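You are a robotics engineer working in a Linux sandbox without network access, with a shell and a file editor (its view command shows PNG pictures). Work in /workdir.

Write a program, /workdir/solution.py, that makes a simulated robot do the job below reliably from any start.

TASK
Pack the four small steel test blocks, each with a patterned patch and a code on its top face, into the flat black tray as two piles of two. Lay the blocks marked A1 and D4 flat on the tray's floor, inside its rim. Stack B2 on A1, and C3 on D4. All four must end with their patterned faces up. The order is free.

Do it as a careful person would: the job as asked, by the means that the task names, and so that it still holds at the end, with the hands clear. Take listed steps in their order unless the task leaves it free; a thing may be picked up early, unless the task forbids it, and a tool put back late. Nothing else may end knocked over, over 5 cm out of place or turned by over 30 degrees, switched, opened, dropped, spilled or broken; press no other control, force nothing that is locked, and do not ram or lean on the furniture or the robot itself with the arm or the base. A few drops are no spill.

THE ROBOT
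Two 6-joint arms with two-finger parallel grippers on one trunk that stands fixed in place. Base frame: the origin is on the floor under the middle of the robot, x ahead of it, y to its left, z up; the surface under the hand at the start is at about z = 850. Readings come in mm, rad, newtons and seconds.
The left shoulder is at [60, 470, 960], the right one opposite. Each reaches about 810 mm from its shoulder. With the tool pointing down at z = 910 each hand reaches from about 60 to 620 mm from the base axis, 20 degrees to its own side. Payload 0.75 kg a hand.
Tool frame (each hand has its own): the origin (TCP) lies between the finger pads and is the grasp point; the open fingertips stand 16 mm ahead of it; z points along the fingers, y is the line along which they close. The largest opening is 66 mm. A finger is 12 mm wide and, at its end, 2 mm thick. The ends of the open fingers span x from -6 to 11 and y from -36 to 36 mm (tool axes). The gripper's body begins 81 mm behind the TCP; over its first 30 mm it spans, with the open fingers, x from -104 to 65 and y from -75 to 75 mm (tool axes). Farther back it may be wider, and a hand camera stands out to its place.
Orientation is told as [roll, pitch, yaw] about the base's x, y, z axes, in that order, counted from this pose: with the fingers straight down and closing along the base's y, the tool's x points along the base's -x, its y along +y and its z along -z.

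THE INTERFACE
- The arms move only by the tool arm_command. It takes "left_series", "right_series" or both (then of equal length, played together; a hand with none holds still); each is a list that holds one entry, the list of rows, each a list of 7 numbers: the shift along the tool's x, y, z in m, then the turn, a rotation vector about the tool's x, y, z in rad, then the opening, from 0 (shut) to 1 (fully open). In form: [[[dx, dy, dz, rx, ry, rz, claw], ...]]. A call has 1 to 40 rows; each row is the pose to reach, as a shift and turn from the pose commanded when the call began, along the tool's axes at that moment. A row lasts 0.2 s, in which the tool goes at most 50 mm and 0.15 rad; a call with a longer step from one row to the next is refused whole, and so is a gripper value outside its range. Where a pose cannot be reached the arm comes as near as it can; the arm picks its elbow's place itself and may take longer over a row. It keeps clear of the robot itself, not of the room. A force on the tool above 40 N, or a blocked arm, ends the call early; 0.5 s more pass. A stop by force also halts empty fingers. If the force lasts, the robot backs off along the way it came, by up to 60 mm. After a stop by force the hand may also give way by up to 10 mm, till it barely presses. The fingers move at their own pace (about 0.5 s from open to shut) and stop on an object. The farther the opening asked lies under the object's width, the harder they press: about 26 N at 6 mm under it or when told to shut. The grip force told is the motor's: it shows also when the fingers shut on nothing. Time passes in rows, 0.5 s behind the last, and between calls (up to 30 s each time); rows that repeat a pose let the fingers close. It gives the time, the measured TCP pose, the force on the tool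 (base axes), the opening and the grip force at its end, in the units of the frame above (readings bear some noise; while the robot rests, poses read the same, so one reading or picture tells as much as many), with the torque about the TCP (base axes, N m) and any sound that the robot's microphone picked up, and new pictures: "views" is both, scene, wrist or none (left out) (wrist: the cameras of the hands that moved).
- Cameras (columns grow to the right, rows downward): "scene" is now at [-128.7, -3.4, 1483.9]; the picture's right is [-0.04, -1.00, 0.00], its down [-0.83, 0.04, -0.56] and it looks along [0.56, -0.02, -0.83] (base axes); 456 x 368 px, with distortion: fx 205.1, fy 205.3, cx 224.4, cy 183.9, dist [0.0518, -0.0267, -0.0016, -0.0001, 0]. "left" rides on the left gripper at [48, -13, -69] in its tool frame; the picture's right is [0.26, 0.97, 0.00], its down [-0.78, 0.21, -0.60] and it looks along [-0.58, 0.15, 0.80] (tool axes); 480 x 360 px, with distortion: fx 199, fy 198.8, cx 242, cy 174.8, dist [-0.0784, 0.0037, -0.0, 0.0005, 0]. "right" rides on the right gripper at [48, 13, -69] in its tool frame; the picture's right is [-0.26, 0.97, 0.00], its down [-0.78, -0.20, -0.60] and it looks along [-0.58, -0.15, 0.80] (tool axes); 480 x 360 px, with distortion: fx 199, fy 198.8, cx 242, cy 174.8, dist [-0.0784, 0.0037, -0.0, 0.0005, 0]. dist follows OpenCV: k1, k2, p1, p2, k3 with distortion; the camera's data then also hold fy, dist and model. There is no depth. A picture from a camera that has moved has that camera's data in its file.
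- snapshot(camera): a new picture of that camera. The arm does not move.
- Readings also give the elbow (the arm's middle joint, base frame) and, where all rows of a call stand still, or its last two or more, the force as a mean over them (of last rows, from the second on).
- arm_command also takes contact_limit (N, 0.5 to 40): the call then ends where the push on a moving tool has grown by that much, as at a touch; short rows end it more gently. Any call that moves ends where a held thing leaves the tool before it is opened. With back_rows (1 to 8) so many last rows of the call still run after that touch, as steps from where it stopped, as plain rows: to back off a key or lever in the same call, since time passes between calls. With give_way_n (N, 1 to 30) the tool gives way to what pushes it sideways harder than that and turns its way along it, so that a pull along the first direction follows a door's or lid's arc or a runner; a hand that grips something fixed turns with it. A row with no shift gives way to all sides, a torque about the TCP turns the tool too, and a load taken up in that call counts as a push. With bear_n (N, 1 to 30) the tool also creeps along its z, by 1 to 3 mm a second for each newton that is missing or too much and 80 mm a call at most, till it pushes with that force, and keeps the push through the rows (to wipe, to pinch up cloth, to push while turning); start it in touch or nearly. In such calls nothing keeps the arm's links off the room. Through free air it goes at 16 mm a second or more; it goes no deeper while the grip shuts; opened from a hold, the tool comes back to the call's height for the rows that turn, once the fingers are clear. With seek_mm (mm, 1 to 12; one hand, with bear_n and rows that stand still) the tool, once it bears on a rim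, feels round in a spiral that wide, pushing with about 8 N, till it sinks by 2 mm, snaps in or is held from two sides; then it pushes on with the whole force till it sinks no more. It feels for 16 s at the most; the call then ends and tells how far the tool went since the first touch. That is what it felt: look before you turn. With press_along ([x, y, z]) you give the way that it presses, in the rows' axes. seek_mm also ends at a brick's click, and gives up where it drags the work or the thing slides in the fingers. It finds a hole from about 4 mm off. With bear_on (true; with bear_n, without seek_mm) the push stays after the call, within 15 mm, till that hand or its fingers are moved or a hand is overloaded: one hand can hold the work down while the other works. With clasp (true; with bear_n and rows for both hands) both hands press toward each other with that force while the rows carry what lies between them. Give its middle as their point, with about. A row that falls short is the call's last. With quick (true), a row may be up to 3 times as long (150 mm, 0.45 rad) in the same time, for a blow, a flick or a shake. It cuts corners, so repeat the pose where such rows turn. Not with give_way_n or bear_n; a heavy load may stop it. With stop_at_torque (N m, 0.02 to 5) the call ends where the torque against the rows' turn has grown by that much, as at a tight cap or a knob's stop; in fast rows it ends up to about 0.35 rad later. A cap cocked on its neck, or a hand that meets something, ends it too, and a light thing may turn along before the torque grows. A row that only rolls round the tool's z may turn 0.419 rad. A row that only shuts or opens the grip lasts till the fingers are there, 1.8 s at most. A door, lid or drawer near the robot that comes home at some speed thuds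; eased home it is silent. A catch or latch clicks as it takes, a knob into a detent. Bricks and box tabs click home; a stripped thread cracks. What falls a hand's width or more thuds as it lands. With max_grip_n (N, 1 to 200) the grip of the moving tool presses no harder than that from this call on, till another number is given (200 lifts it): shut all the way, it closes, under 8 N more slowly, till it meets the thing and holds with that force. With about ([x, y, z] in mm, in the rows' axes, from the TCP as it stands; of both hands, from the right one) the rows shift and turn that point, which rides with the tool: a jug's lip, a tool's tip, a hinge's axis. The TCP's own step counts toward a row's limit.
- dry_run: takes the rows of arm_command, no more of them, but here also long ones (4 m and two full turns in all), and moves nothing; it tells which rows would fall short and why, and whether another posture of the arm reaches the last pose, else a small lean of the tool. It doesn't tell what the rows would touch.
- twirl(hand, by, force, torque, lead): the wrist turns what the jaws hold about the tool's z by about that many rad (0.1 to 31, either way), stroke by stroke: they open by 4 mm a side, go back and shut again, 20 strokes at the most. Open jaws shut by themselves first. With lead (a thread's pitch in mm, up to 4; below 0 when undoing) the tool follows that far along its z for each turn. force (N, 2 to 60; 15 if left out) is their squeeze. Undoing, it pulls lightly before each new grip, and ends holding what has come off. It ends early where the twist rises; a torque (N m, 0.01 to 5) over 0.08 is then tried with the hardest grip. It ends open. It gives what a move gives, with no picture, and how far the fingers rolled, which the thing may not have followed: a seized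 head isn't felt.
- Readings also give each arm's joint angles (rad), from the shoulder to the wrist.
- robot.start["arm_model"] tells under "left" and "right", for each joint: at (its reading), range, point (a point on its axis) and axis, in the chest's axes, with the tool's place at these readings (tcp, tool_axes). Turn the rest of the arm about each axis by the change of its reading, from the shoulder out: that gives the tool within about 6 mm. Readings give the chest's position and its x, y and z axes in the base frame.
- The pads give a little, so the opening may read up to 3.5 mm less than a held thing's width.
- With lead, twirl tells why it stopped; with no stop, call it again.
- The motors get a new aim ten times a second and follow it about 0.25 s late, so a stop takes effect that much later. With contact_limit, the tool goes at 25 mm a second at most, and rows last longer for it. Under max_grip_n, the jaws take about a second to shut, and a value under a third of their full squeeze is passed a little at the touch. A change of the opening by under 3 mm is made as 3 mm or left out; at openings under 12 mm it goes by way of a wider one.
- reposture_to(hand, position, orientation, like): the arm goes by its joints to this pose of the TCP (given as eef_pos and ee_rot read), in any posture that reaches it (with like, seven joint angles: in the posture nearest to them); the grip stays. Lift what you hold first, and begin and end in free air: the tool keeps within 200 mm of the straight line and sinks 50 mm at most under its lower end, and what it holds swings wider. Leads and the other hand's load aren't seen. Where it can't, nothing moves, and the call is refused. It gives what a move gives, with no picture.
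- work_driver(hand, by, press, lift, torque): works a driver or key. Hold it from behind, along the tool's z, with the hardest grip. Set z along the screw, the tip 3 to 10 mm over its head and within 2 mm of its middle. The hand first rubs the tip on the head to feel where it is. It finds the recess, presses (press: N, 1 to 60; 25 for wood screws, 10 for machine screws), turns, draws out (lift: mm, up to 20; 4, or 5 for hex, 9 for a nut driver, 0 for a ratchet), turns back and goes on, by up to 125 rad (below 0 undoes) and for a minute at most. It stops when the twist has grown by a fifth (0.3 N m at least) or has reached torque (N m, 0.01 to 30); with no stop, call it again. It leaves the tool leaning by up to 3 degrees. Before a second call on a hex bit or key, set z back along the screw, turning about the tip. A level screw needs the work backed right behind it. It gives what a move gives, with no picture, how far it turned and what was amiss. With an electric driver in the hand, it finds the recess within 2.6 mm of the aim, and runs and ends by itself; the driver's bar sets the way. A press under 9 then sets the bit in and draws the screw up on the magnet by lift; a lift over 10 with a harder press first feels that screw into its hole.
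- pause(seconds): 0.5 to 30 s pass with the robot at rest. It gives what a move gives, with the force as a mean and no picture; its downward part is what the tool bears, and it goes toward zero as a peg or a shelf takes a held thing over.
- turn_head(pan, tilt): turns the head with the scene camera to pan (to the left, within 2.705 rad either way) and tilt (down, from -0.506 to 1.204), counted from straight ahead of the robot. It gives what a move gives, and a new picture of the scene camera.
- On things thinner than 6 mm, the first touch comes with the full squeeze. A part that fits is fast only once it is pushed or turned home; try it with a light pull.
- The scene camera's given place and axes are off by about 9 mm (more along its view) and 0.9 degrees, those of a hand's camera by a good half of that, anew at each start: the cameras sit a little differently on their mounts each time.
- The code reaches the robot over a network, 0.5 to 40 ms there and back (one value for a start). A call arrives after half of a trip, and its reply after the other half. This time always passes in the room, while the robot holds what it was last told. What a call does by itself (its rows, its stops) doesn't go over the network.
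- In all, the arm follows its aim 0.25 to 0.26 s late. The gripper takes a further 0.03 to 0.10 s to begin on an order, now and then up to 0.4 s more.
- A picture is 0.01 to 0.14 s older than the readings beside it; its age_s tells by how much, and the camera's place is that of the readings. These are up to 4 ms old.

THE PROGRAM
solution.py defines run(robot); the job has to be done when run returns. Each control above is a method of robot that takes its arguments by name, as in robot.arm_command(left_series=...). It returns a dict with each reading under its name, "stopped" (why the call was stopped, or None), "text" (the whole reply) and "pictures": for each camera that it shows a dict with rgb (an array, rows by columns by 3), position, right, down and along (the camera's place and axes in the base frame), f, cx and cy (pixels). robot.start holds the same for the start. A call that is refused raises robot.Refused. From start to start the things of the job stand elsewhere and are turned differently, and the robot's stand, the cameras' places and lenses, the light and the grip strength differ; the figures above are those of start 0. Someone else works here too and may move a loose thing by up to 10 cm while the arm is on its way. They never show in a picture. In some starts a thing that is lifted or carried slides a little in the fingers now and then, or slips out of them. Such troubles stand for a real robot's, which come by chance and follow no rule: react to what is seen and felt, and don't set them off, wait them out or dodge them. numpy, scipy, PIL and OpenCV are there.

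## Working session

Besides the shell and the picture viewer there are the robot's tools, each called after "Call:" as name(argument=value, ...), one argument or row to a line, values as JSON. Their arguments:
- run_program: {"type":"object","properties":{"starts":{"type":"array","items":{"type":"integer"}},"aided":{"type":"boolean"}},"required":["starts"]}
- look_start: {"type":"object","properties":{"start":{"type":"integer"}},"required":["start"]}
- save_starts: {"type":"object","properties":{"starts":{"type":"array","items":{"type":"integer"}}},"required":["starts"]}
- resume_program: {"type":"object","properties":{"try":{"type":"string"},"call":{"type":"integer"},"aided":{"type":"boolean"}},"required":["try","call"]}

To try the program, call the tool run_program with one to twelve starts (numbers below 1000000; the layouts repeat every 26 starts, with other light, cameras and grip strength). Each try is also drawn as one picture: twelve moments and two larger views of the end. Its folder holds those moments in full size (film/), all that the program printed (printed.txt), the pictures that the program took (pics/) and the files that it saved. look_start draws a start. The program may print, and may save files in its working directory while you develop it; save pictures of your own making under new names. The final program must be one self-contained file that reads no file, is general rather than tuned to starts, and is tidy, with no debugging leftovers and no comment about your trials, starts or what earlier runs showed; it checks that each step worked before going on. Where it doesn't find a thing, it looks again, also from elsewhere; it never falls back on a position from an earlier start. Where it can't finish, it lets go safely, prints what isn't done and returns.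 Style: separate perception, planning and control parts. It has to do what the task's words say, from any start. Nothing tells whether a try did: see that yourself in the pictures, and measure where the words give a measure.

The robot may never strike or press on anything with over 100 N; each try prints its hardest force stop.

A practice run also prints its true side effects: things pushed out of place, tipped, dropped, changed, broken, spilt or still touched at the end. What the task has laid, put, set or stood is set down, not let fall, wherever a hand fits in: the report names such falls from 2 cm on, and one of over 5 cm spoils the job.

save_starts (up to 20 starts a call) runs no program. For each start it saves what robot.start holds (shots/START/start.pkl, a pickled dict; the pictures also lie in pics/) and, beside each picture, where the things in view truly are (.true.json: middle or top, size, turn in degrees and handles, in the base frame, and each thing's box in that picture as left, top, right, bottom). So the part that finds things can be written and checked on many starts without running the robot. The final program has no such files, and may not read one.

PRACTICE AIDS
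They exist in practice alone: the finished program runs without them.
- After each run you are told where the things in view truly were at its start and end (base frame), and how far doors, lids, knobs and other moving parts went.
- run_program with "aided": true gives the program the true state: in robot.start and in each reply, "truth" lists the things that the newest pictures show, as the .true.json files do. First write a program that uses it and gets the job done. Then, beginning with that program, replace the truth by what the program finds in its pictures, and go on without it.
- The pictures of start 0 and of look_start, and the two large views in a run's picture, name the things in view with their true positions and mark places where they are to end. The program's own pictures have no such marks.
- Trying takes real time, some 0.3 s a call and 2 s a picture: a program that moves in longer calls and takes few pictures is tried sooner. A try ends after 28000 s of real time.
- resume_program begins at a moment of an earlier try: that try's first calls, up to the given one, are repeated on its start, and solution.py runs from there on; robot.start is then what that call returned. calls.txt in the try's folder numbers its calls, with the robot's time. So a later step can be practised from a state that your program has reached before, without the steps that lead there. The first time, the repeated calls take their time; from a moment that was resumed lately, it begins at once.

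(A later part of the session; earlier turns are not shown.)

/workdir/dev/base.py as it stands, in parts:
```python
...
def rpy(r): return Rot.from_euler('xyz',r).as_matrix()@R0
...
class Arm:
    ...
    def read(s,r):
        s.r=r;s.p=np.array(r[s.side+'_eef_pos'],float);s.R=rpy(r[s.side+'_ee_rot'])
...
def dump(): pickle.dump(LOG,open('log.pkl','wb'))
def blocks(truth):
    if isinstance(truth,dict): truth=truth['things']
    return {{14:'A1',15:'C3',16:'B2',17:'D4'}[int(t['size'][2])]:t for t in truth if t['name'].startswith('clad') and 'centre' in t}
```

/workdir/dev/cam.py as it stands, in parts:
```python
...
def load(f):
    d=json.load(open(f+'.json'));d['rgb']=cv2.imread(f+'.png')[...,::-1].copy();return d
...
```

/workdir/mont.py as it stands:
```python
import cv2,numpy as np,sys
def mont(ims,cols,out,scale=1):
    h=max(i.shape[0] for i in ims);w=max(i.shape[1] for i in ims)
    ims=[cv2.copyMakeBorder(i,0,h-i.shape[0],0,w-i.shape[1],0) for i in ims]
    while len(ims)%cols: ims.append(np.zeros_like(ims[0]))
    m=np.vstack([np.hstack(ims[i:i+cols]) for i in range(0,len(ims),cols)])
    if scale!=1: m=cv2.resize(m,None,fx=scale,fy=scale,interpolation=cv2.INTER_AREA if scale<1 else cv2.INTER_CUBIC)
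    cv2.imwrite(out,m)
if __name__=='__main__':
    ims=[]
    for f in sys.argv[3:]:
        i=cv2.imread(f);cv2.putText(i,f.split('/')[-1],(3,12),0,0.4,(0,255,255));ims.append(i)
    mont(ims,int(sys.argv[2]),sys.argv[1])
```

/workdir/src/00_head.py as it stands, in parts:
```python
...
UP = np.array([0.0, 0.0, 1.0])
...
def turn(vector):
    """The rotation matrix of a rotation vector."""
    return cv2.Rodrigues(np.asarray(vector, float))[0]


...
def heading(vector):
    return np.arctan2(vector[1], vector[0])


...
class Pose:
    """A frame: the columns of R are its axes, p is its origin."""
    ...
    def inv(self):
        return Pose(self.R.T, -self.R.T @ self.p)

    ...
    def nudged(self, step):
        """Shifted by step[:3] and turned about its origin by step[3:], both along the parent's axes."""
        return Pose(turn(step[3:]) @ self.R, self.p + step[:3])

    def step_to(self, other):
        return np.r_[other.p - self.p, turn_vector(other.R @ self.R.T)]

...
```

```bash
cd /workdir; python3 mont.py view/a.png 2 start0/pics/000_scene.png start0/pics/000_left.png start0/pics/000_right.png; python3 kin0.py; ls runs/005_start13/pics | head -80; cat shots/0/pics/000_scene.true.json | head -c 3000
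```

```text
 0 tray R 434 L 643 | A1 r 638 a 17 R15/13 L 0/ 0 | B2 r 669 a 50 R41/29 L--/-- | C3 r 575 a 51 R 0/ 0 L--/-- | D4 r 418 a 26 R 0/ 0 L--/-- |
 1 tray R 375 L 796 | A1 r 586 a 65 R 0/ 0 L 0/ 0 | B2 r 689 a 55 R--/52 L--/-- | C3 r 553 a 71 R 0/ 0 L--/-- | D4 r 246 a 41 R 0/ 0 L--/-- |
 2 tray R 510 L 680 | A1 r 640 a 25 R17/13 L 0/ 0 | B2 r 652 a 52 R32/20 L--/-- | C3 r 703 a 18 R36/33 L--/-- | D4 r 456 a 88 R 0/ 0 L--/-- |
 3 tray R 407 L 690 | A1 r 517 a  2 R 0/ 0 L 0/ 0 | B2 r 607 a 30 R 6/ 2 L44/29 | C3 r 529 a  8 R 0/ 0 L--/-- | D4 r 496 a 82 R 0/ 0 L--/-- |
 4 tray R 514 L 635 | A1 r 762 a 11 R57/56 L 0/ 0 | B2 r 673 a 60 R--/45 L22/17 | C3 r 650 a 80 R--/-- L--/-- | D4 r 311 a 50 R 0/ 0 L--/-- |
 5 tray R 458 L 637 | A1 r 669 a 58 R56/36 L 0/ 0 | B2 r 691 a 36 R39/32 L24/12 | C3 r 626 a  7 R11/10 L--/-- | D4 r 303 a 86 R 0/ 0 L--/-- |
 6 tray R 438 L 664 | A1 r 594 a 21 R 2/ 0 L 0/ 0 | B2 r 654 a 12 R20/18 L--/-- | C3 r 521 a 13 R 0/ 0 L--/-- | D4 r 501 a 70 R 0/ 0 L59/56 |
 7 tray R 501 L 618 | A1 r 764 a 22 R--/-- L 0/ 0 | B2 r 693 a 15 R32/29 L 0/ 0 | C3 r 522 a 38 R 0/ 0 L--/-- | D4 r 363 a 30 R 0/ 0 L--/-- |
 8 tray R 412 L 710 | A1 r 627 a 36 R14/ 8 L 0/ 0 | B2 r 638 a 48 R22/13 L--/-- | C3 r 502 a 86 R 0/ 0 L--/-- | D4 r 350 a 61 R 0/ 0 L--/-- |
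 9 tray R 503 L 660 | A1 r 568 a 31 R 0/ 0 L 0/ 0 | B2 r 690 a 62 R--/-- L15/11 | C3 r 680 a 24 R30/26 L--/-- | D4 r 346 a 54 R 0/ 0 L56/53 |
10 tray R 439 L 639 | A1 r 649 a 15 R18/16 L 0/ 0 | B2 r 655 a 25 R22/18 L--/-- | C3 r 613 a 16 R 8/ 6 L--/-- | D4 r 306 a 86 R 0/ 0 L--/-- |
11 tray R 451 L 701 | A1 r 621 a 49 R15/ 5 L 0/ 0 | B2 r 727 a 43 R--/-- L 8/ 0 | C3 r 602 a 74 R16/ 0 L--/-- | D4 r 404 a 61 R 0/ 0 L--/-- |
12 tray R 496 L 684 | A1 r 635 a 10 R14/13 L 0/ 0 | B2 r 648 a 82 R--/-- L--/59 | C3 r 561 a  1 R 0/ 0 L--/-- | D4 r 301 a 45 R 0/ 0 L--/-- |
13 tray R 447 L 648 | A1 r 623 a 84 R--/-- L 0/ 0 | B2 r 668 a 31 R28/22 L--/-- | C3 r 677 a  4 R26/25 L--/-- | D4 r 299 a 37 R 0/ 0 L--/-- |
14 tray R 499 L 655 | A1 r 737 a  5 R46/45 L 0/ 0 | B2 r 691 a 88 R--/-- L 3/ 3 | C3 r 593 a  7 R 2/ 1 L--/-- | D4 r 353 a  7 R 0/ 0 L--/-- |
15 tray R 514 L 738 | A1 r 736 a 52 R--/-- L 0/ 0 | B2 r 638 a 55 R27/14 L--/-- | C3 r 518 a 71 R 0/ 0 L--/-- | D4 r 412 a 51 R 0/ 0 L--/-- |
16 tray R 480 L 664 | A1 r 589 a 36 R 1/ 0 L 0/ 0 | B2 r 646 a  3 R17/16 L--/-- | C3 r 537 a 65 R 0/ 0 L--/-- | D4 r 417 a 18 R 0/ 0 L--/-- |
17 tray R 551 L 672 | A1 r 675 a 27 R29/24 L 0/ 0 | B2 r 692 a 52 R--/48 L--/-- | C3 r 534 a 21 R 0/ 0 L--/-- | D4 r 432 a  6 R 0/ 0 L--/-- |
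18 tray R 596 L 580 | A1 r 692 a 78 R--/-- L 0/ 0 | B2 r 755 a 64 R--/-- L 0/ 0 | C3 r 687 a 61 R--/-- L--/58 | D4 r 429 a 81 R 0/ 0 L22/20 |
19 tray R 445 L 742 | A1 r 623 a 43 R14/ 6 L 0/ 0 | B2 r 674 a 10 R25/24 L--/-- | C3 r 711 a 20 R39/36 L--/-- | D4 r 422 a 10 R 0/ 0 L--/-- |
20 tray R 538 L 634 | A1 r 775 a 11 R--/-- L 0/ 0 | B2 r 711 a 63 R--/-- L23/18 | C3 r 655 a 63 R55/30 L--/-- | D4 r 463 a  4 R 0/ 0 L--/-- |
21 tray R 424 L 771 | A1 r 697 a  6 R32/31 L 0/ 0 | B2 r 652 a 33 R22/17 L 5/ 0 | C3 r 669 a 20 R25/22 L--/-- | D4 r 372 a 71 R 0/ 0 L--/-- |
22 tray R 459 L 666 | A1 r 640 a 67 R49/21 L 0/ 0 | B2 r 708 a 59 R--/-- L--/-- | C3 r 595 a 87 R--/ 0 L--/-- | D4 r 433 a 75 R 0/ 0 L--/-- |
23 tray R 516 L 798 | A1 r 638 a 61 R34/16 L 0/ 0 | B2 r 738 a 66 R--/-- L16/13 | C3 r 620 a 44 R13/ 5 L--/-- | D4 r 362 a 73 R 0/ 0 L--/-- |
24 tray R 501 L 685 | A1 r 582 a  4 R 0/ 0 L 0/ 0 | B2 r 710 a 15 R37/35 L--/-- | C3 r 531 a 13 R 0/ 0 L--/-- | D4 r 369 a 13 R 0/ 0 L--/-- |
25 tray R 449 L 651 | A1 r 621 a 66 R26/ 6 L 0/ 0 | B2 r 742 a 18 R51/48 L14/ 0 | C3 r 620 a 39 R12/ 6 L--/-- | D4 r 301 a 61 R 0/ 0 L--/-- |
000_left.json
000_left.png
000_right.json
000_right.png
000_scene.json
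000_scene.png
041_scene.json
041_scene.png
044_scene.json
044_scene.png
050_right.json
050_right.png
052_right.json
052_right.png
093_right.json
093_right.png
102_right.json
102_right.png
104_right.json
104_right.png
{"time_s": 0.0, "things": [{"name": "clad test coupon", "centre": [318.0, 114.0, 857.0], "size": [70.0, 40.0, 14.0], "yaw": -131.0, "tilt": 0, "foot_top_z": [850.0, 864.0], "box": [177, 172, 198, 190]}, {"name": "nozzle tray", "top": [316.0, -120.0, 853.0], "size": [166.0, 86.0], "yaw": -85.0}, {"name": "clad test coupon", "centre": [457.0, -339.0, 858.0], "size": [70.0, 40.0, 17.0], "yaw": -8.0, "tilt": 0, "foot_top_z": [850.0, 867.0], "box": [294, 142, 307, 158]}, {"name": "clad test coupon", "centre": [613.0, -93.0, 858.0], "size": [70.0, 40.0, 16.0], "yaw": -16.0, "tilt": 0, "foot_top_z": [850.0, 866.0], "box": [233, 119, 244, 133]}, {"name": "clad test coupon", "centre": [514.0, -117.0, 857.0], "size": [70.0, 40.0, 15.0], "yaw": -13.0, "tilt": 0, "foot_top_z": [850.0, 865.0], "box": [239, 133, 251, 149]}, {"name": "nozzle tray", "centre": [316.0, -120.0, 857.0], "size": [180.0, 100.0, 14.0], "yaw": -83.0, "tilt": 0, "foot_top_z": [850.0, 864.0], "box": [225, 165, 278, 194]}, {"name": "black strap clamp", "centre": [656.0, 110.0, 871.0], "size": [35.0, 128.0, 43.0], "yaw": -86.0, "tilt": 0, "foot_top_z": [850.0, 893.0]}]}
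```

View /workdir/view/a.png

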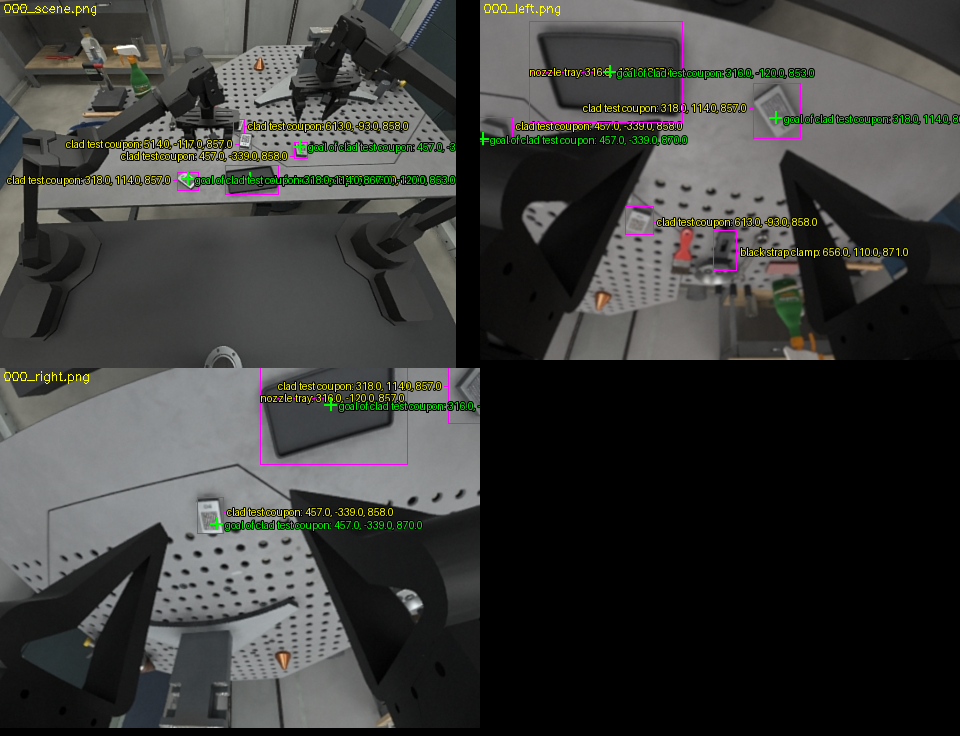

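```bash
cd /workdir; cat > dev/t11.py <<'E'
import sys,pickle;sys.path.insert(0,'dev')
import numpy as np
from base import rpy,blocks
np.set_printoptions(precision=1,suppress=True,linewidth=170)
for d in('005_start6','005_start13'):
    L=pickle.load(open(f'runs/{d}/log.pkl','rb'))
    for tag,side,p,R,r in L:
        if tag in('down','shut','lift','back','set','open','up'):
            b=blocks(r['truth']).get('D4',{}) if r.get('truth') else {}
            print(tag,r['time_s'],p,np.array(r['right_eef_pos']),np.array(r['right_force']),r['right_width'],r['right_grasp_force'],b.get('centre'),b.get('tilt'))
print(L[-3][4]['text'])
print(L[0][4]['arm_model']['right']['range'])
E
python3 dev/t11.py
```

```text
down 39.9 [ 474.3 -159.3  882.4] [ 459.7 -174.6  883.9] [-13.9 -11.6  -0.2] 65.9 0.2 [464.0, -173.0, 858.0] 0
down 40.6 [ 478.6 -157.7  874.5] [ 462.8 -172.2  875.4] [-15.1 -11.5   1.3] 65.9 0.1 [464.0, -173.0, 858.0] 0
down 41.3 [ 479.8 -158.5  871.1] [ 464.2 -171.   871.6] [-15.7 -10.9   0.4] 65.9 0.1 [464.0, -173.0, 858.0] 0
shut 43.1 [ 479.8 -158.5  871.1] [ 465.4 -171.2  871.4] [-15.7 -11.9   0.6] 39.7 25.6 [464.0, -173.0, 859.0] 0
lift 44.4 [ 479.8 -158.5  911.1] [ 464.4 -172.6  890. ] [ -5.9  -3.  -11.2] 39.7 26.5 [462.0, -175.0, 877.0] 2
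lift 45.7 [ 479.8 -158.5  951.1] [ 464.8 -172.7  923.7] [ -0.4   0.8 -13.4] 39.7 26.2 [462.0, -175.0, 911.0] 3
back 80.0 [ 464. -173.  932.] [ 465.1 -167.3  877. ] [22.  17.7 -3.9] 39.7 26.1 [462.0, -170.0, 864.0] 9
set 80.7 [ 462.9 -178.7  940. ] [ 465.6 -171.4  883.7] [21.3 15.9 -7.5] 39.7 25.7 [462.0, -174.0, 871.0] 8
set 81.4 [ 461.3 -180.3  933.3] [ 461.9 -174.7  877.4] [22.8 17.3 -5.3] 39.7 25.4 [459.0, -177.0, 865.0] 9
set 82.1 [ 461.3 -180.3  930.3] [ 462.4 -174.4  877.1] [20.6 16.3 -5.2] 39.7 26.1 [459.0, -177.0, 864.0] 9
set 82.9 [ 461.3 -180.3  927.3] [ 462.7 -174.5  876.7] [18.9 15.5 -1. ] 39.7 26.2 [459.0, -177.0, 864.0] 8
set 83.6 [ 461.3 -180.3  924.3] [ 462.6 -174.6  876.2] [19.2 15.2 -0.3] 39.7 26.5 [459.0, -177.0, 863.0] 8
set 84.3 [ 461.3 -180.3  921.3] [ 463.  -174.9  876.1] [15.3 12.7  0.6] 39.7 26.3 [460.0, -177.0, 863.0] 7
set 85.0 [ 461.3 -180.3  918.3] [ 462.7 -175.5  873.3] [16.3 12.5  0.8] 39.7 26.0 [460.0, -177.0, 861.0] 5
open 86.5 [ 461.3 -180.3  918.3] [ 463.3 -175.7  873.5] [ 6.8  5.  -2.1] 55.9 0.1 [459.0, -177.0, 858.0] 0
up 87.5 [ 461.3 -180.3  978.3] [ 464.8 -174.5  924.8] [-1.   0.3 -8.6] 55.9 0.1 [459.0, -177.0, 858.0] 0
down 40.9 [ 306.  -364.2  881.6] [ 293.9 -376.9  881.8] [-8.2 -4.9  2.4] 66.1 0.0 [292.0, -391.0, 858.0] 0
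down 41.6 [ 309.1 -362.3  875.8] [ 296.2 -375.6  875.7] [-9.2 -5.3  1.8] 66.1 0.1 [293.0, -389.0, 858.0] 0
down 42.4 [ 309.9 -361.7  872.1] [ 298.1 -374.9  872.6] [-8.7 -4.7  2. ] 66.1 0.1 [293.0, -389.0, 858.0] 0
shut 44.1 [ 309.9 -361.7  872.1] [ 298.4 -374.5  872.1] [-8.5 -4.7  3.5] 39.5 33.3 [294.0, -376.0, 859.0] 0
lift 45.4 [ 309.9 -361.7  912.1] [ 295.7 -375.1  902. ] [  2.3   1.  -13.1] 39.5 33.0 [291.0, -375.0, 888.0] 2
lift 46.8 [ 309.9 -361.7  952.1] [ 296.  -374.6  941.3] [  2.7   0.9 -14.1] 39.5 32.9 [291.0, -374.0, 928.0] 2
back 80.2 [ 297. -375.  932.] [ 299.9 -367.3  907.4] [12.2  5.7 -4.4] 39.5 32.9 [294.0, -369.0, 892.0] 3
set 81.3 [ 294.1 -382.7  909.6] [ 296.8 -376.9  891.3] [2.7 1.4 1.2] 39.5 32.7 [292.0, -378.0, 876.0] 4
set 82.2 [ 294.3 -380.8  895.3] [ 297.6 -376.7  878.8] [1.4 0.1 3.9] 39.5 32.8 [293.0, -379.0, 864.0] 4
set 83.0 [ 294.3 -380.8  892.3] [ 297.2 -376.5  876.1] [ 1.  -1.   6.3] 39.5 32.4 [292.0, -378.0, 861.0] 4
set 83.7 [ 294.3 -380.8  889.3] [ 297.5 -376.5  874.4] [ 2.4 -0.2  6.5] 39.5 32.7 [293.0, -378.0, 859.0] 2
set 84.4 [ 294.3 -380.8  886.3] [ 297.9 -376.8  873.4] [-1.6 -2.5 15.7] 39.5 33.1 [293.0, -379.0, 859.0] 1
set 85.1 [ 294.3 -380.8  883.3] [ 297.9 -376.7  872.7] [ 0.1 -0.9 22.8] 39.5 33.1 [293.0, -379.0, 858.0] 0
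set 86.0 [ 294.3 -380.8  880.3] [ 298.4 -376.5  871.5] [-6.2 -4.1 27.1] 39.5 33.2 [293.0, -379.0, 858.0] 0
open 87.5 [ 294.3 -380.8  880.3] [ 297.9 -376.6  866.1] [ 0.7 -2.3 11.2] 55.6 0.1 [293.0, -379.0, 858.0] 0
up 88.4 [ 294.3 -380.8  940.3] [ 295.4 -376.8  913.6] [ 1.6 -0.6 -9.4] 55.6 0.1 [293.0, -379.0, 858.0] 0
time_s: 86.0
left_eef_pos: [329.3, 330.7, 1059.2]
left_ee_rot: [-0.016, 0.004, 0.003]
left_force: [1.5, 0.1, 1.0]
left_wrist_torque: [0.07, 0.07, 0.03]
left_width: 66.1
left_grasp_force: 0.0
left_joint angles: [0.466, -0.188, 0.0, 1.782, 0.016, 1.546, 0.469]
left_elbow: [61.9, 468.9, 1265.9]
right_eef_pos: [298.4, -376.5, 871.5]
right_ee_rot: [-0.047, 0.03, -0.031]
right_force: [-6.2, -4.1, 27.1]
right_wrist_torque: [-0.01, 0.6, 0.05]
right_width: 39.5
right_grasp_force: 33.2
right_joint angles: [0.396, -0.08, 0.0, 2.349, -0.037, 0.92, 0.45]
right_elbow: [92.9, -455.9, 1264.0]
right joints allow a turn about the tool's z of: [2.618, -3.491]
chest position: [-0.2, 0.4, 960.1]
chest axes: [[1.0, 0.0, 0.0003], [0.0, 1.0, -0.0002], [-0.0003, 0.0002, 1.0]]
head pan, tilt: [-0.276, 0.874]
stops so far: 1, the hardest at 40 N
[[-3.05433, 3.05433], [-1.81514, 1.22173], [0.0, 0.0], [0.03491, 3.10669], [-3.05433, 3.05433], [-1.8326, 2.19911], [-3.05433, 3.05433]]
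```

```bash
cd /workdir; cat > src/20_planning.py <<'E'

# ---------------------------------------------------------------------------------- planning

SHOULDERS = {"left": np.array([60.0, 470.0, 960.0]), "right": np.array([60.0, -470.0, 960.0])}
UPPER_ARM, FOREARM, HAND_LENGTH = 305.8, 300.0, 200.0
TOOL_IN_WRIST = turn([0, np.pi / 2, 0])


def forearm_axes(azimuth, dip):
    return turn(UP * azimuth) @ turn([0, dip, 0])


def wrist_offset(side, tool):
    return tool.p - HAND_LENGTH * tool.R[:, 2] - SHOULDERS[side]


def joints_for(side, tool):
    """Azimuth, dip of the upper arm, bend of the elbow and roll, pitch and spin of the wrist."""
    offset = wrist_offset(side, tool)
    span = np.clip(np.linalg.norm(offset), 50.0, UPPER_ARM + FOREARM - 1)
    bend = np.arccos((span ** 2 - UPPER_ARM ** 2 - FOREARM ** 2) / (2 * UPPER_ARM * FOREARM))
    dip = (-np.arctan2(offset[2], np.hypot(*offset[:2]))
           - np.arctan2(FOREARM * np.sin(bend), UPPER_ARM + FOREARM * np.cos(bend)))
    m = forearm_axes(heading(offset), dip + bend).T @ tool.R @ TOOL_IN_WRIST.T
    return np.array([heading(offset), dip, bend, np.arctan2(m[1, 0], -m[2, 0]),
                     np.arccos(np.clip(m[0, 0], -1, 1)), np.arctan2(m[0, 1], m[0, 2])])


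def tool_at(side, joints):
    azimuth, dip, bend, roll, pitch, spin = joints
    forearm = forearm_axes(azimuth, dip + bend)
    axes = forearm @ turn([roll, 0, 0]) @ turn([0, pitch, 0]) @ turn([spin, 0, 0]) @ TOOL_IN_WRIST
    wrist = SHOULDERS[side] + UPPER_ARM * forearm_axes(azimuth, dip)[:, 0] + FOREARM * forearm[:, 0]
    return Pose(axes, wrist + HAND_LENGTH * axes[:, 2])
E
cat > dev/t12.py <<'E'
import sys,pickle,glob;sys.path.insert(0,'dev')
exec(open('src/00_head.py').read());exec(open('src/20_planning.py').read())
from base import rpy,blocks
np.set_printoptions(precision=0,suppress=True,linewidth=170)
D=[]
for d in sorted(glob.glob('runs/00[45]_*')):
    L=pickle.load(open(f'{d}/log.pkl','rb'));prev={}
    for tag,side,p,R,r in L:
        if p is None: continue
        m=Pose(rpy(r[side+'_ee_rot']),np.array(r[side+'_eef_pos']));q=joints_for(side,m);qa=joints_for(side,Pose(R,p))
        assert np.abs(tool_at(side,q).step_to(m)).max()<1e-6 or print(q)
        if r['stopped']: 
            if d.startswith('runs/005'): print(d,tag,r['stopped'])
            prev[side]=None;bad=True
        if prev.get(side) is not None and not r['stopped']:
            D.append((d,tag,side,q,q-prev[side],qa-q,r[side+'_width']<45,np.array(r[side+'_joint angles'])))
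        prev[side]=q
pickle.dump(D,open('dev/lags.pkl','wb'))
for x in D:
    if x[0].startswith('runs/005') and x[2]=='right' and x[1] in('free','load') : print(x[0][-2:],x[1],(x[3]*100)[1:3],(x[4]*1000),(x[5]*1000)) if abs(x[4][1])>0.015 else 0
print(D[5][3]*1000,D[5][7]*1000)
E
python3 dev/t12.py
```

```text
[ 1. -0.  0. -0.  2.  0.]Traceback (most recent call last):
  File "/workdir/dev/t12.py", line 11, in <module>
    assert np.abs(tool_at(side,q).step_to(m)).max()<1e-6 or print(q)
           ^^^^^^^^^^^^^^^^^^^^^^^^^^^^^^^^^^^^^^^^^^^^^^^^^^^^^^^^^
AssertionError
```

```bash
cd /workdir; sed -i 's/^        assert .*/        if np.abs(tool_at(side,q).step_to(m)).max()>1e-6: print("fk",np.linalg.norm(wrist_offset(side,m)),np.abs(tool_at(side,q).step_to(m)).max())/' dev/t12.py; python3 dev/t12.py
```

```text
fk 605.5918678984254 0.5771552503409438
fk 605.4888311384412 0.502242196693139
runs/005_start13 load stopped in row 2 (right hand): the force on the tool passed its limit at 40 N (the readings are from after the stop); the commanded pose is now the measured one
fk 605.067994500738 0.19496660466123217
fk 605.4980853566911 0.5098950681707883
fk 605.1271439687414 0.2384513644488777
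runs/005_start6 load stopped in row 2 (right hand): the force on the tool passed its limit at 40 N (the readings are from after the stop); the commanded pose is now the measured one
13 free [-149.  191.] [  0.  23.  46.   5. -71.  -2.] [  2.  12.   5. -10.  -6.   6.]
13 free [-151.  183.] [ -1. -20. -43.  -0.  64.  -1.] [  5. -16. -15. -10.  10.   8.]
13 free [-148.  176.] [ -1.  37. -71.   0.   8.  -1.] [  7.  11. -14. -10.   8.  10.]
13 free [-158.  188.] [  2. -99. 116.  -0.   4.   2.] [  5. -20.   5. -10.  -1.   8.]
13 free [-150.  191.] [  -4.   83.   21.    2. -132.   -5.] [  4.  14.   4. -12.  -6.   8.]
13 free [-109.  125.] [ 299.  410. -657.   -6.  256.   11.] [ 6.  6. -3. -6.  0. -2.]
13 free [-106.  133.] [  1.  16.  43.   0. -61.   1.] [ 3.  8.  9. -6. -5.  2.]
13 free [-102.  115.] [  -1.   36. -107.    0.   40.   -1.] [  3.  12. -12.  -5.   5.   3.]
13 free [-112.  133.] [  2. -95. 181.  -1. -56.   2.] [  0. -30.  10.  -4.  -5.   1.]
13 free [-106.  134.] [ -3.  63.  -1.   0. -88.  -3.] [-1. 10. -2. -3. -4.  2.]
13 free [-48.  21.] [  298.   579. -1127.    -5.   556.     8.] [  2. -10.  22.   2. -16.  -6.]
13 free [-51.  46.] [ -0. -26. 113.  -0. -88.  -0.] [  1. -44.  20.  -0. -14.  -4.]
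13 free [-48.  22.] [   0.   25. -161.   -0.  111.    0.] [ 1. -6. 17.  0. -7. -2.]
13 free [-43.  11.] [   0.   54. -102.    0.   50.    0.] [ 1. 11.  0.  0. -9. -2.]
13 free [-71.  69.] [   1. -277.  577.   -2. -267.    1.] [  -1.   48. -142.    2.   64.   -3.]
13 free [-66.  67.] [ -2.  56. -33.  -0. -51.  -1.] [  -1.  107. -189.    2.   79.   -6.]
13 load [-159.  187.] [-112.   30. -171.    3.  117. -437.] [ 35.  51. -64. -12.  13.  35.]
13 load [-157.  190.] [ -2.  19.  32.  -2. -56.  -2.] [ 37.  52. -47. -11.   0.  37.]
13 load [-154.  195.] [ -1.  26.  43.   0. -69.  -2.] [ 37.  52. -46. -11.  -1.  39.]
13 load [-152.  180.] [ -2.  34. -66.   1.   4.  -3.] [ 39.  49. -66. -12.  15.  42.]
13 load [-162.  192.] [  1. -98. 112.  -1.   3.   2.] [ 38.  18. -43. -12.   7.  40.]
13 load [-154.  195.] [  -3.   86.   25.   -1. -135.   -3.] [ 42.  48. -47. -11.   3.  43.]
13 load [-115.  134.] [ 323.  389. -607.   -6.  216.   31.] [  19.   65. -106.   -5.   47.   12.]
13 load [-113.  137.] [  1.  17.  25.   0. -49.  -0.] [ 17.  60. -82.  -5.  34.  12.]
13 load [-111.  141.] [  1.  17.  42.   0. -60.   0.] [ 17.  59. -81.  -5.  33.  11.]
13 load [-108.  124.] [  -1.   36. -100.    0.   35.   -1.] [  17.   66. -109.   -5.   45.   13.]
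13 load [-117.  141.] [  2. -91. 170.  -0. -50.   1.] [ 15.  20. -75.  -5.  29.  12.]
13 load [-111.  141.] [ -2.  60.   1.   0. -92.  -1.] [ 15.  60. -87.  -5.  32.  12.]
13 load [-63.  49.] [ 313.  486. -928.   -3.  455.   14.] [   2.  159. -312.   -2.  145.   -3.]
13 load [-43.  11.] [  -0.  196. -365.   -2.  173.   -0.] [  2.  -0.   0.  -0. -12.  -1.]
13 load [-38.  30.] [  -1.  124. -100.    0.  -15.   -0.] [   3. -171.  157.   -2.  -81.   -5.]
t6 free [-152.  186.] [ -4.  21.  45.   2. -66.  -6.] [ 3. 11.  8. -8. -7.  7.]
t6 free [-149.  190.] [  0.  30.  41.   0. -71.   1.] [ 3.  7. 11. -8. -6.  6.]
t6 free [-151.  184.] [ -0. -22. -42.   2.  65.  -0.] [  2. -20. -17.  -9.  13.   8.]
t6 free [-148.  177.] [ -2.  33. -68.   0.   6.  -2.] [  4.  12. -18.  -9.  11.  10.]
t6 free [-158.  188.] [  3. -98. 113.  -0.  -0.   5.] [  1. -20.   4.  -9.   6.   5.]
t6 free [-149.  191.] [  -5.   86.   20.   -2. -130.   -8.] [ 5. 11.  4. -8. -3. 12.]
t6 free [-109.  126.] [ 298.  401. -643.   -5.  252.   13.] [  7.  12. -17.  -3.   7.  -1.]
t6 free [-107.  128.] [  2.  18.  22.   0. -47.  -1.] [ 5.  7.  9. -3. -7.  0.]
t6 free [-105.  132.] [  1.  23.  34.   0. -54.   1.] [  3.   2.  18.  -3. -13.  -1.]
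t6 free [-102.  115.] [ -1.  32. -99.  -0.  35.  -1.] [ 4.  8. -8. -4.  2.  1.]
t6 free [-112.  134.] [ -2. -97. 190.  -1. -63.  -2.] [  6. -31.   5.  -3.  -1.   3.]
t6 free [-106.  134.] [ -2.  61.  -1.   0. -82.  -1.] [ 6.  9. -6. -3. -7.  2.]
t6 free [-43.  11.] [  305.   624. -1229.    -7.   598.     4.] [  1. -56. 119.   4. -61.  -2.]
t6 free [-46.  32.] [  -1.  -23.  203.    0. -129.   -2.] [  2. -76.  66.   4. -39.  -0.]
t6 free [-49.  43.] [  1. -33. 117.   1. -93.  -1.] [  1. -60.  48.   3. -28.   0.]
t6 free [-46.  19.] [   1.   20. -164.   -0.  111.    0.] [ -1. -26.  44.   4. -21.  -0.]
t6 free [-43.  11.] [ -0.  37. -75.  -0.  38.  -0.] [ -0.   8.   0.   4. -11.   0.]
t6 free [-71.  69.] [   0. -278.  578.    1. -267.    2.] [  -1.   46. -144.    3.   61.   -2.]
t6 free [-66.  68.] [ -2.  57. -24.  -1. -56.  -3.] [  -0.  106. -195.    4.   79.   -1.]
t6 load [-156.  186.] [-368. -781.  904.    5. -161. 1180.] [ 35.  26. -50.  -7.   8.  41.]
t6 load [-155.  195.] [  2.  16.  44.  -2. -70.   2.] [ 36.  58. -50.  -6.  -1.  41.]
t6 load [-153.  181.] [  1.  30. -61.  -1.   5.   3.] [ 36.  55. -73.  -7.  13.  40.]
t6 load [-162.  192.] [ -0. -94. 107.  -1.   1.   0.] [ 36.  19. -45.  -7.   8.  40.]
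t6 load [-154.  194.] [  -5.   89.   20.   -1. -134.   -4.] [ 36.  50. -42.  -6.  -1.  41.]
t6 load [-115.  134.] [ 313.  392. -604.   -1.  217.   24.] [  23.   65. -104.   -5.   41.   17.]
t6 load [-113.  136.] [  1.  19.  23.   0. -47.  -1.] [ 22.  59. -78.  -5.  27.  18.]
t6 load [-111.  140.] [  1.  18.  42.   0. -60.  -2.] [ 21.  57. -76.  -5.  26.  20.]
t6 load [-107.  122.] [   4.   43. -108.   -3.   42.    3.] [ 15.  55. -94.  -2.  32.  14.]
t6 load [-116.  140.] [  5. -95. 177.  -0. -52.   5.] [ 10.  13. -67.  -2.  17.   9.]
t6 load [-111.  141.] [ -3.  56.   3.   0. -92.  -5.] [ 12.  57. -80.  -2.  21.  11.]
t6 load [-65.  53.] [ 310.  460. -873.   -3.  417.   16.] [   2.  182. -360.    1.  172.   -5.]
t6 load [-43.  11.] [  -1.  207. -395.    1.  187.   -4.] [  0.   4.   0.   3. -11.   2.]
t6 load [-41.  34.] [ -1. 101. -58.  -0. -35.  -2.] [   1. -141.  122.    4.  -67.    1.]
[-804. -621.  520. -332. 1524. 1149.] [  805.   754.     0.   716.   332.  1524. -1150.]
```

```bash
cd /workdir; cat > dev/t13.py <<'E'
import sys,pickle,glob;sys.path.insert(0,'dev')
exec(open('src/00_head.py').read());exec(open('src/20_planning.py').read())
from base import rpy,blocks
import matplotlib;matplotlib.use('Agg');import matplotlib.pyplot as plt
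np.set_printoptions(precision=1,suppress=True,linewidth=170)
def jac(side,q):
    t=tool_at(side,q);return np.array([t.step_to(tool_at(side,q+1e-5*e))/1e-5 for e in np.eye(6)]).T
D=[]
for d in sorted(glob.glob('runs/00[45]_*')):
    L=pickle.load(open(f'{d}/log.pkl','rb'));prev={};clean={'left':True,'right':True}
    for tag,side,p,R,r in L:
        if p is None: continue
        m=Pose(rpy(r[side+'_ee_rot']),np.array(r[side+'_eef_pos']));q=joints_for(side,m);qa=joints_for(side,Pose(R,p))
        if r['stopped'] or np.linalg.norm(wrist_offset(side,Pose(R,p)))>600: clean[side]=False
        J=jac(side,q);tau=-(J[:3].T@np.array(r[side+'_force'])/1000+J[3:].T@np.array(r[side+'_wrist_torque']))
        if prev.get(side) is not None and not r['stopped'] and q[2]>0.4:
            D.append((d,tag,side,q,q-prev[side],qa-q,r[side+'_width']<45,tau,clean[side]))
        prev[side]=q
pickle.dump(D,open('dev/lags.pkl','wb'))
fig,ax=plt.subplots(3,6,figsize=(18,9))
C=[x for x in D if x[8]]
for j in range(6):
    a=np.array([(x[5][j]*1000,x[7][j]) for x in C]);ax[0,j].plot(*a.T,'.');k=np.polyfit(a[:,0],a[:,1],1);print(j,k*1000,np.std(a[:,1]-np.polyval(k,a[:,0]))/k[0])
    for ld,c in((0,'b'),(1,'r')):
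      for sg,mk in((1,'^'),(-1,'v')):
        a=np.array([(np.hypot(*wrist_offset(x[2],tool_at(x[2],x[3]))[:2]),x[7][j]/k[0],x[5][j]*1000 if x[8] else np.nan) for x in D if x[6]==ld and sg*x[4][j]>0.02 and x[1] not in('set','back','open')]).reshape(-1,3)
        ax[1,j].plot(a[:,0],a[:,1],c+mk,mfc=c if sg>0 else 'none',ms=4);ax[2,j].plot(a[:,0],a[:,2],c+mk,mfc=c if sg>0 else 'none',ms=4)
    ax[1,j].grid();ax[2,j].grid()
plt.tight_layout();plt.savefig('view/a.png',dpi=80)
E
python3 dev/t13.py
```

```text
Traceback (most recent call last):
  File "/workdir/dev/t13.py", line 4, in <module>
    import matplotlib;matplotlib.use('Agg');import matplotlib.pyplot as plt
    ^^^^^^^^^^^^^^^^^
ModuleNotFoundError: No module named 'matplotlib'
```

View /workdir/view/a.png

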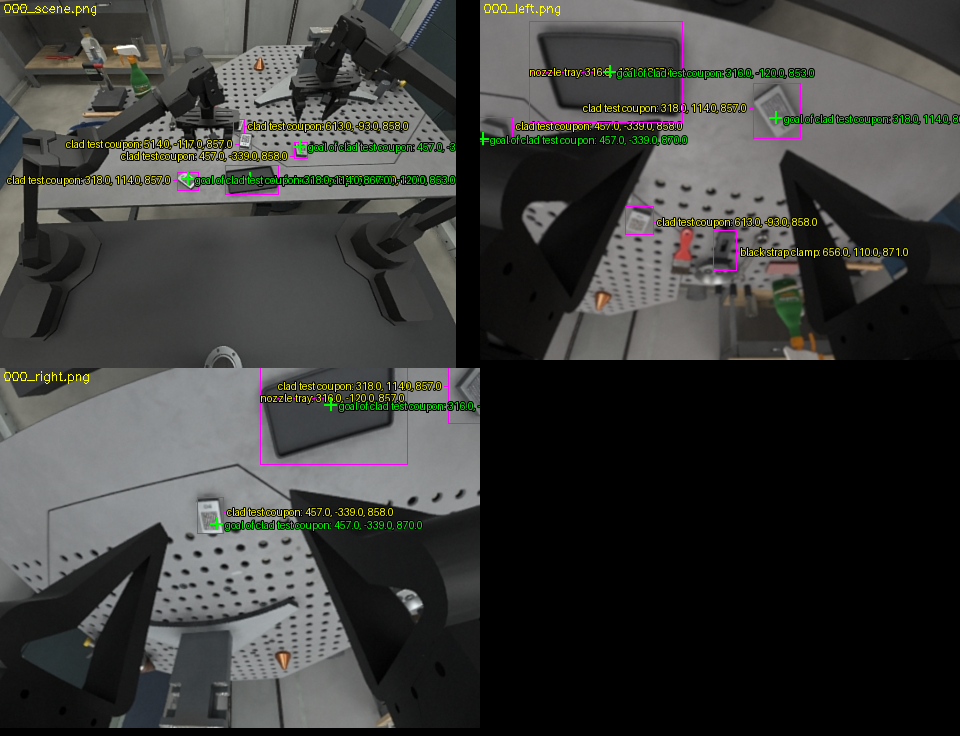

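```bash
cd /workdir; cat > dev/plot.py <<'E'
import numpy as np,cv2
def panel(series,title='',w=300,h=240):
    im=np.full((h,w,3),255,np.uint8);P=[np.array(s[0],float).reshape(-1,2) for s in series];P=[p[np.isfinite(p).all(1)] for p in P];A=np.vstack(P)
    if len(A)==0: return im
    lo,hi=A.min(0),A.max(0);pad=(hi-lo)*0.06+1e-6;lo-=pad;hi+=pad
    f=lambda p:(int(30+(p[0]-lo[0])/(hi[0]-lo[0])*(w-34)),int(h-16-(p[1]-lo[1])/(hi[1]-lo[1])*(h-30)))
    for k in(0,1):
        st=10**np.floor(np.log10((hi-lo)[k]/2.5));st*=[m for m in(1,2,5,10) if (hi-lo)[k]/(st*m)<8][0]
        for v in np.arange(np.ceil(lo[k]/st)*st,hi[k],st):
            a,b=lo.copy(),hi.copy();a[k]=b[k]=v;cv2.line(im,f(a),f(b),(150,)*3 if abs(v)<1e-9 else (225,)*3)
            cv2.putText(im,f'{v:.3g}',(f(a)[0]-10,h-3) if k==0 else (0,f(a)[1]+3),0,0.33,(0,0,0))
    for p,s in zip(P,series):
        for x in p: cv2.circle(im,f(x),2,s[1],-1 if len(s)<3 or s[2] else 1)
    cv2.putText(im,title,(40,10),0,0.4,(0,0,0));return im
def grid(ims,cols,path):
    while len(ims)%cols: ims.append(np.full_like(ims[0],255))
    cv2.imwrite(path,np.vstack([np.hstack(ims[i:i+cols]) for i in range(0,len(ims),cols)]))
E
python3 - <<'E'
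s=open('/workdir/dev/t13.py').read()
s=s.replace("import matplotlib;matplotlib.use('Agg');import matplotlib.pyplot as plt","from plot import *")
s=s[:s.index('fig,ax')]+'''C=[x for x in D if x[8]];ims=[[],[]]
for j in range(6):
    a=np.array([(x[5][j]*1000,x[7][j]) for x in C]);k=np.polyfit(a[:,0],a[:,1],1);print(j,k*1000,np.std(a[:,1]-np.polyval(k,a[:,0]))/k[0]);ims[0].append(panel([(a,(0,0,0))],f'tau vs lag {j}',260))
    S=[]
    for ld,c in((0,(255,0,0)),(1,(0,0,255))):
      for sg in(1,-1):
        S.append(([(np.hypot(*wrist_offset(x[2],tool_at(x[2],x[3]))[:2]),x[7][j]/k[0]) for x in D if x[6]==ld and sg*x[4][j]>0.02 and x[1] not in('set','back','open')],c,sg>0))
    ims[1].append(panel(S,f'lag vs rho {j}',260))
grid(ims[0]+ims[1],6,'view/a.png')
'''
open('/workdir/dev/t13.py','w').write(s)
E
python3 dev/t13.py
```

```text
0 [ 9.7 24.1] 85.65099516056775
1 [  -26.2 -1192.5] -55.27219880308713
2 [ 292.  -252.5] 11.852379037110413
3 [ 6.4 19.6] 32.902370884150685
4 [  -8.4 -459.1] -381.429054690739
5 [ 0. -5.] 1234.3059566845168
```

View /workdir/view/a.png

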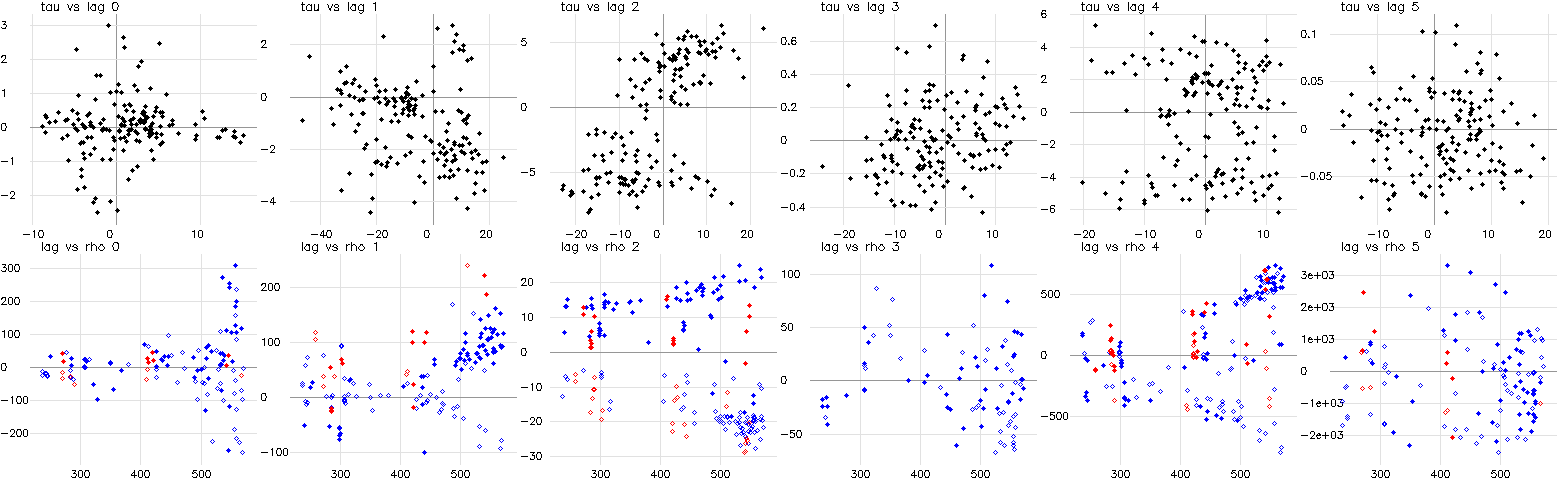

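```bash
cd /workdir; cat > dev/t14.py <<'E'
import sys,pickle,glob;sys.path.insert(0,'dev')
exec(open('src/00_head.py').read());exec(open('src/20_planning.py').read())
from base import rpy
from plot import *
D=[]
for d in sorted(glob.glob('runs/00[45]_*')):
    L=pickle.load(open(f'{d}/log.pkl','rb'));prev={};clean={'left':True,'right':True}
    for tag,side,p,R,r in L:
        if p is None: continue
        m=Pose(rpy(r[side+'_ee_rot']),np.array(r[side+'_eef_pos']));q=joints_for(side,m);qa=joints_for(side,Pose(R,p))
        if r['stopped'] or np.linalg.norm(wrist_offset(side,Pose(R,p)))>600: clean[side]=False
        if prev.get(side) is not None and tag not in('set',):
            D.append((np.linalg.norm(wrist_offset(side,m)),np.linalg.norm(r[side+'_force']),r[side+'_width']<45,q-prev[side],qa-q,clean[side],np.hypot(*wrist_offset(side,m)[:2])))
        prev[side]=q
ims=[panel([([(x[0],x[1]) for x in D if x[2]==ld and sg*x[3][2]>0],c,sg>0) for ld,c in((0,(255,0,0)),(1,(0,0,255))) for sg in(1,-1)],'F vs span (filled: bending)',400,300)]
for j in range(6): ims.append(panel([([(x[6],x[4][j]*1000) for x in D if x[5] and sg*x[3][j]>0.02],c) for sg,c in((1,(255,0,0)),(-1,(0,0,255)))],f'lag {j}',400,300))
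grid(ims,4,'view/a.png')
E
python3 dev/t14.py
```

```text
(no output)
```

View /workdir/view/a.png

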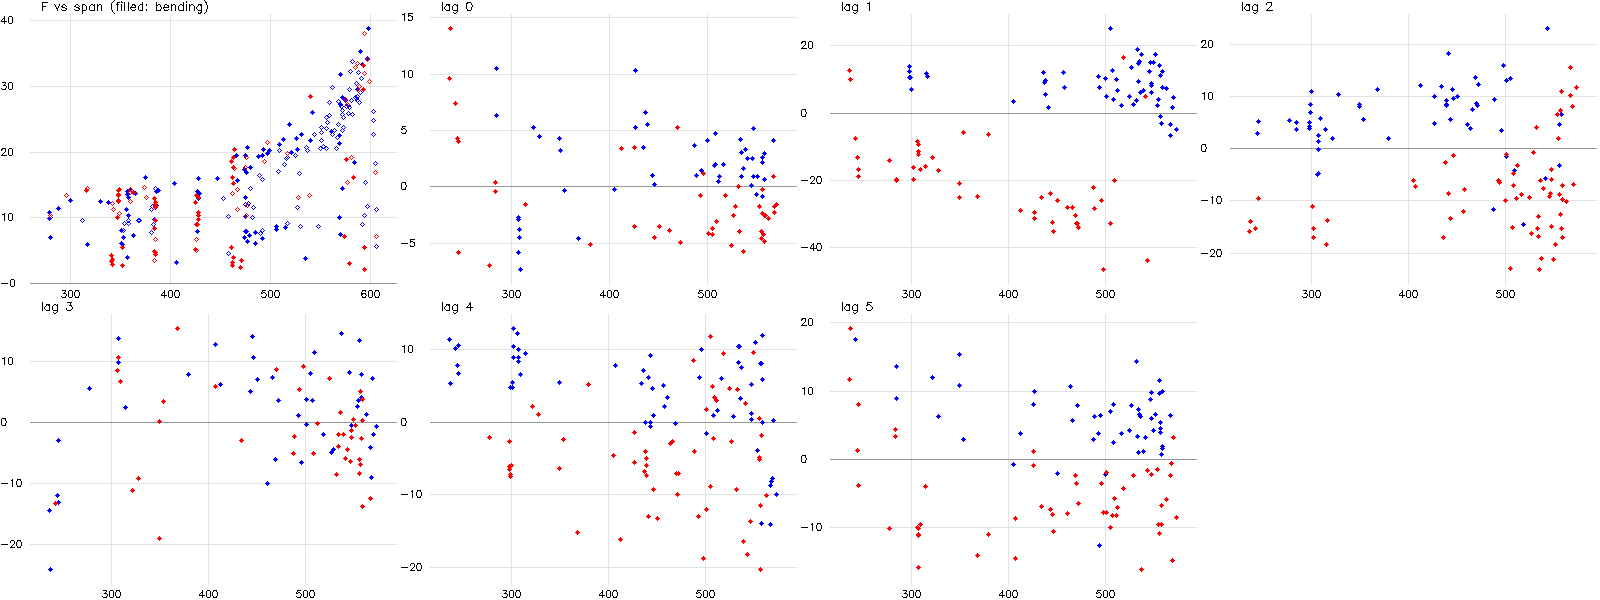

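```bash
cd /workdir; cat > dev/t15.py <<'E'
import sys,pickle,glob;sys.path.insert(0,'dev')
exec(open('src/00_head.py').read());exec(open('src/20_planning.py').read())
from base import rpy
from scipy.optimize import least_squares
from plot import *
np.set_printoptions(precision=1,suppress=True,linewidth=170)
ALL=[]
for d in sorted(glob.glob('runs/00[45]_*')):
    L=pickle.load(open(f'{d}/log.pkl','rb'));st=L[0][4]
    for side in('left','right'):
        s0=Pose(rpy(st[side+'_ee_rot']),np.array(st[side+'_eef_pos']));prev=joints_for(side,s0);D=[]
        for tag,sd,p,R,r in L:
            if p is None or sd!=side: continue
            m=Pose(rpy(r[side+'_ee_rot']),np.array(r[side+'_eef_pos']));q=joints_for(side,m)
            if r['stopped'] or np.linalg.norm(wrist_offset(side,Pose(R,p)))>596: break
            D.append((s0.inv()@Pose(R,p),q,q-prev,np.hypot(*wrist_offset(side,m)[:2])));prev=q
        if len(D)<8: continue
        def lags(x): return [joints_for(side,s0.nudged(x)@a)-q for a,q,_,_ in D]
        def res(x):
            o=[]
            for l,(a,q,dq,rho) in zip(lags(x),D):
                hi=np.array([3,9,9,5,7,6.]);lo=-np.array([3,8+.045*rho,13,5,7,6.])
                o+=list(((l*1000-np.where(dq>0,hi,lo)))[np.abs(dq)>0.02])
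            return np.array(o)
        f=least_squares(res,np.zeros(6),x_scale=[1,1,1,.002,.002,.002],loss='soft_l1',f_scale=3)
        print(d[-8:],side,len(D),f.x[:3],f.x[3:]*1000,'start rot',np.array(st[side+'_ee_rot'])*1000,np.std(res(np.zeros(6))).round(1),np.std(f.fun).round(1))
        ALL+=[(l,x) for l,x in zip(lags(f.x),D)]
ims=[panel([([(x[3],l[j]*1000) for l,x in ALL if sg*x[2][j]>0.02],c) for sg,c in((1,(255,0,0)),(-1,(0,0,255)))],f'lag {j}',400,260) for j in range(6)]
grid(ims,3,'view/a.png')
E
python3 dev/t15.py
```

```text
_start18 left 13 [ 0.2 -0.3  1.1] [-5.  -1.2  1.8] start rot [ 9.  7. -2.] 6.0 5.2
_start18 right 10 [ 0.1 -0.6  5. ] [11.4 -6.4  1.3] start rot [-10.   9.   2.] 10.7 8.7
4_start2 right 13 [-0.1 -0.1  1.5] [ 4.  -1.7 -0.4] start rot [-7.  9.  2.] 6.9 5.9
_start20 left 11 [ 0.3 -0.9  2.7] [-10.9   1.5   2.5] start rot [10.  5. -2.] 7.6 6.1
_start20 right 11 [ 0.3 -0.1  2.9] [ 9.6 -6.3 -0.1] start rot [-9.  7.  2.] 8.2 6.3
4_start3 left 8 [0.4 0.2 5.7] [-15.2  -9.9  -0.1] start rot [14.  9. -2.] 12.0 8.6
4_start3 right 15 [0.4 0.6 1.1] [-2.7 -8.4  0.7] start rot [0. 6. 2.] 7.0 6.0
4_start4 left 11 [0.2 0.7 2.5] [-6.2 -3.7  2.7] start rot [11.  7. -2.] 5.9 4.6
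4_start4 right 13 [0.3 0.1 3.3] [  7.1 -11.1  -1.4] start rot [-7.  7.  2.] 8.9 7.7
4_start9 left 11 [0.1 0.1 3.3] [-10.2  -4.8   0.4] start rot [11.  7. -2.] 5.5 3.9
4_start9 right 14 [ 0.1 -0.6  2.3] [ 7.2 -8.1  4. ] start rot [-9.  7.  0.] 8.9 6.6
_start13 right 22 [-0.4  0.   2.8] [15.5  5.1 -1.3] start rot [-9.  4.  2.] 4.2 3.6
5_start6 right 22 [0.5 0.3 3.6] [24.8  9.9 -6. ] start rot [-7.  4.  0.] 6.2 5.7
```

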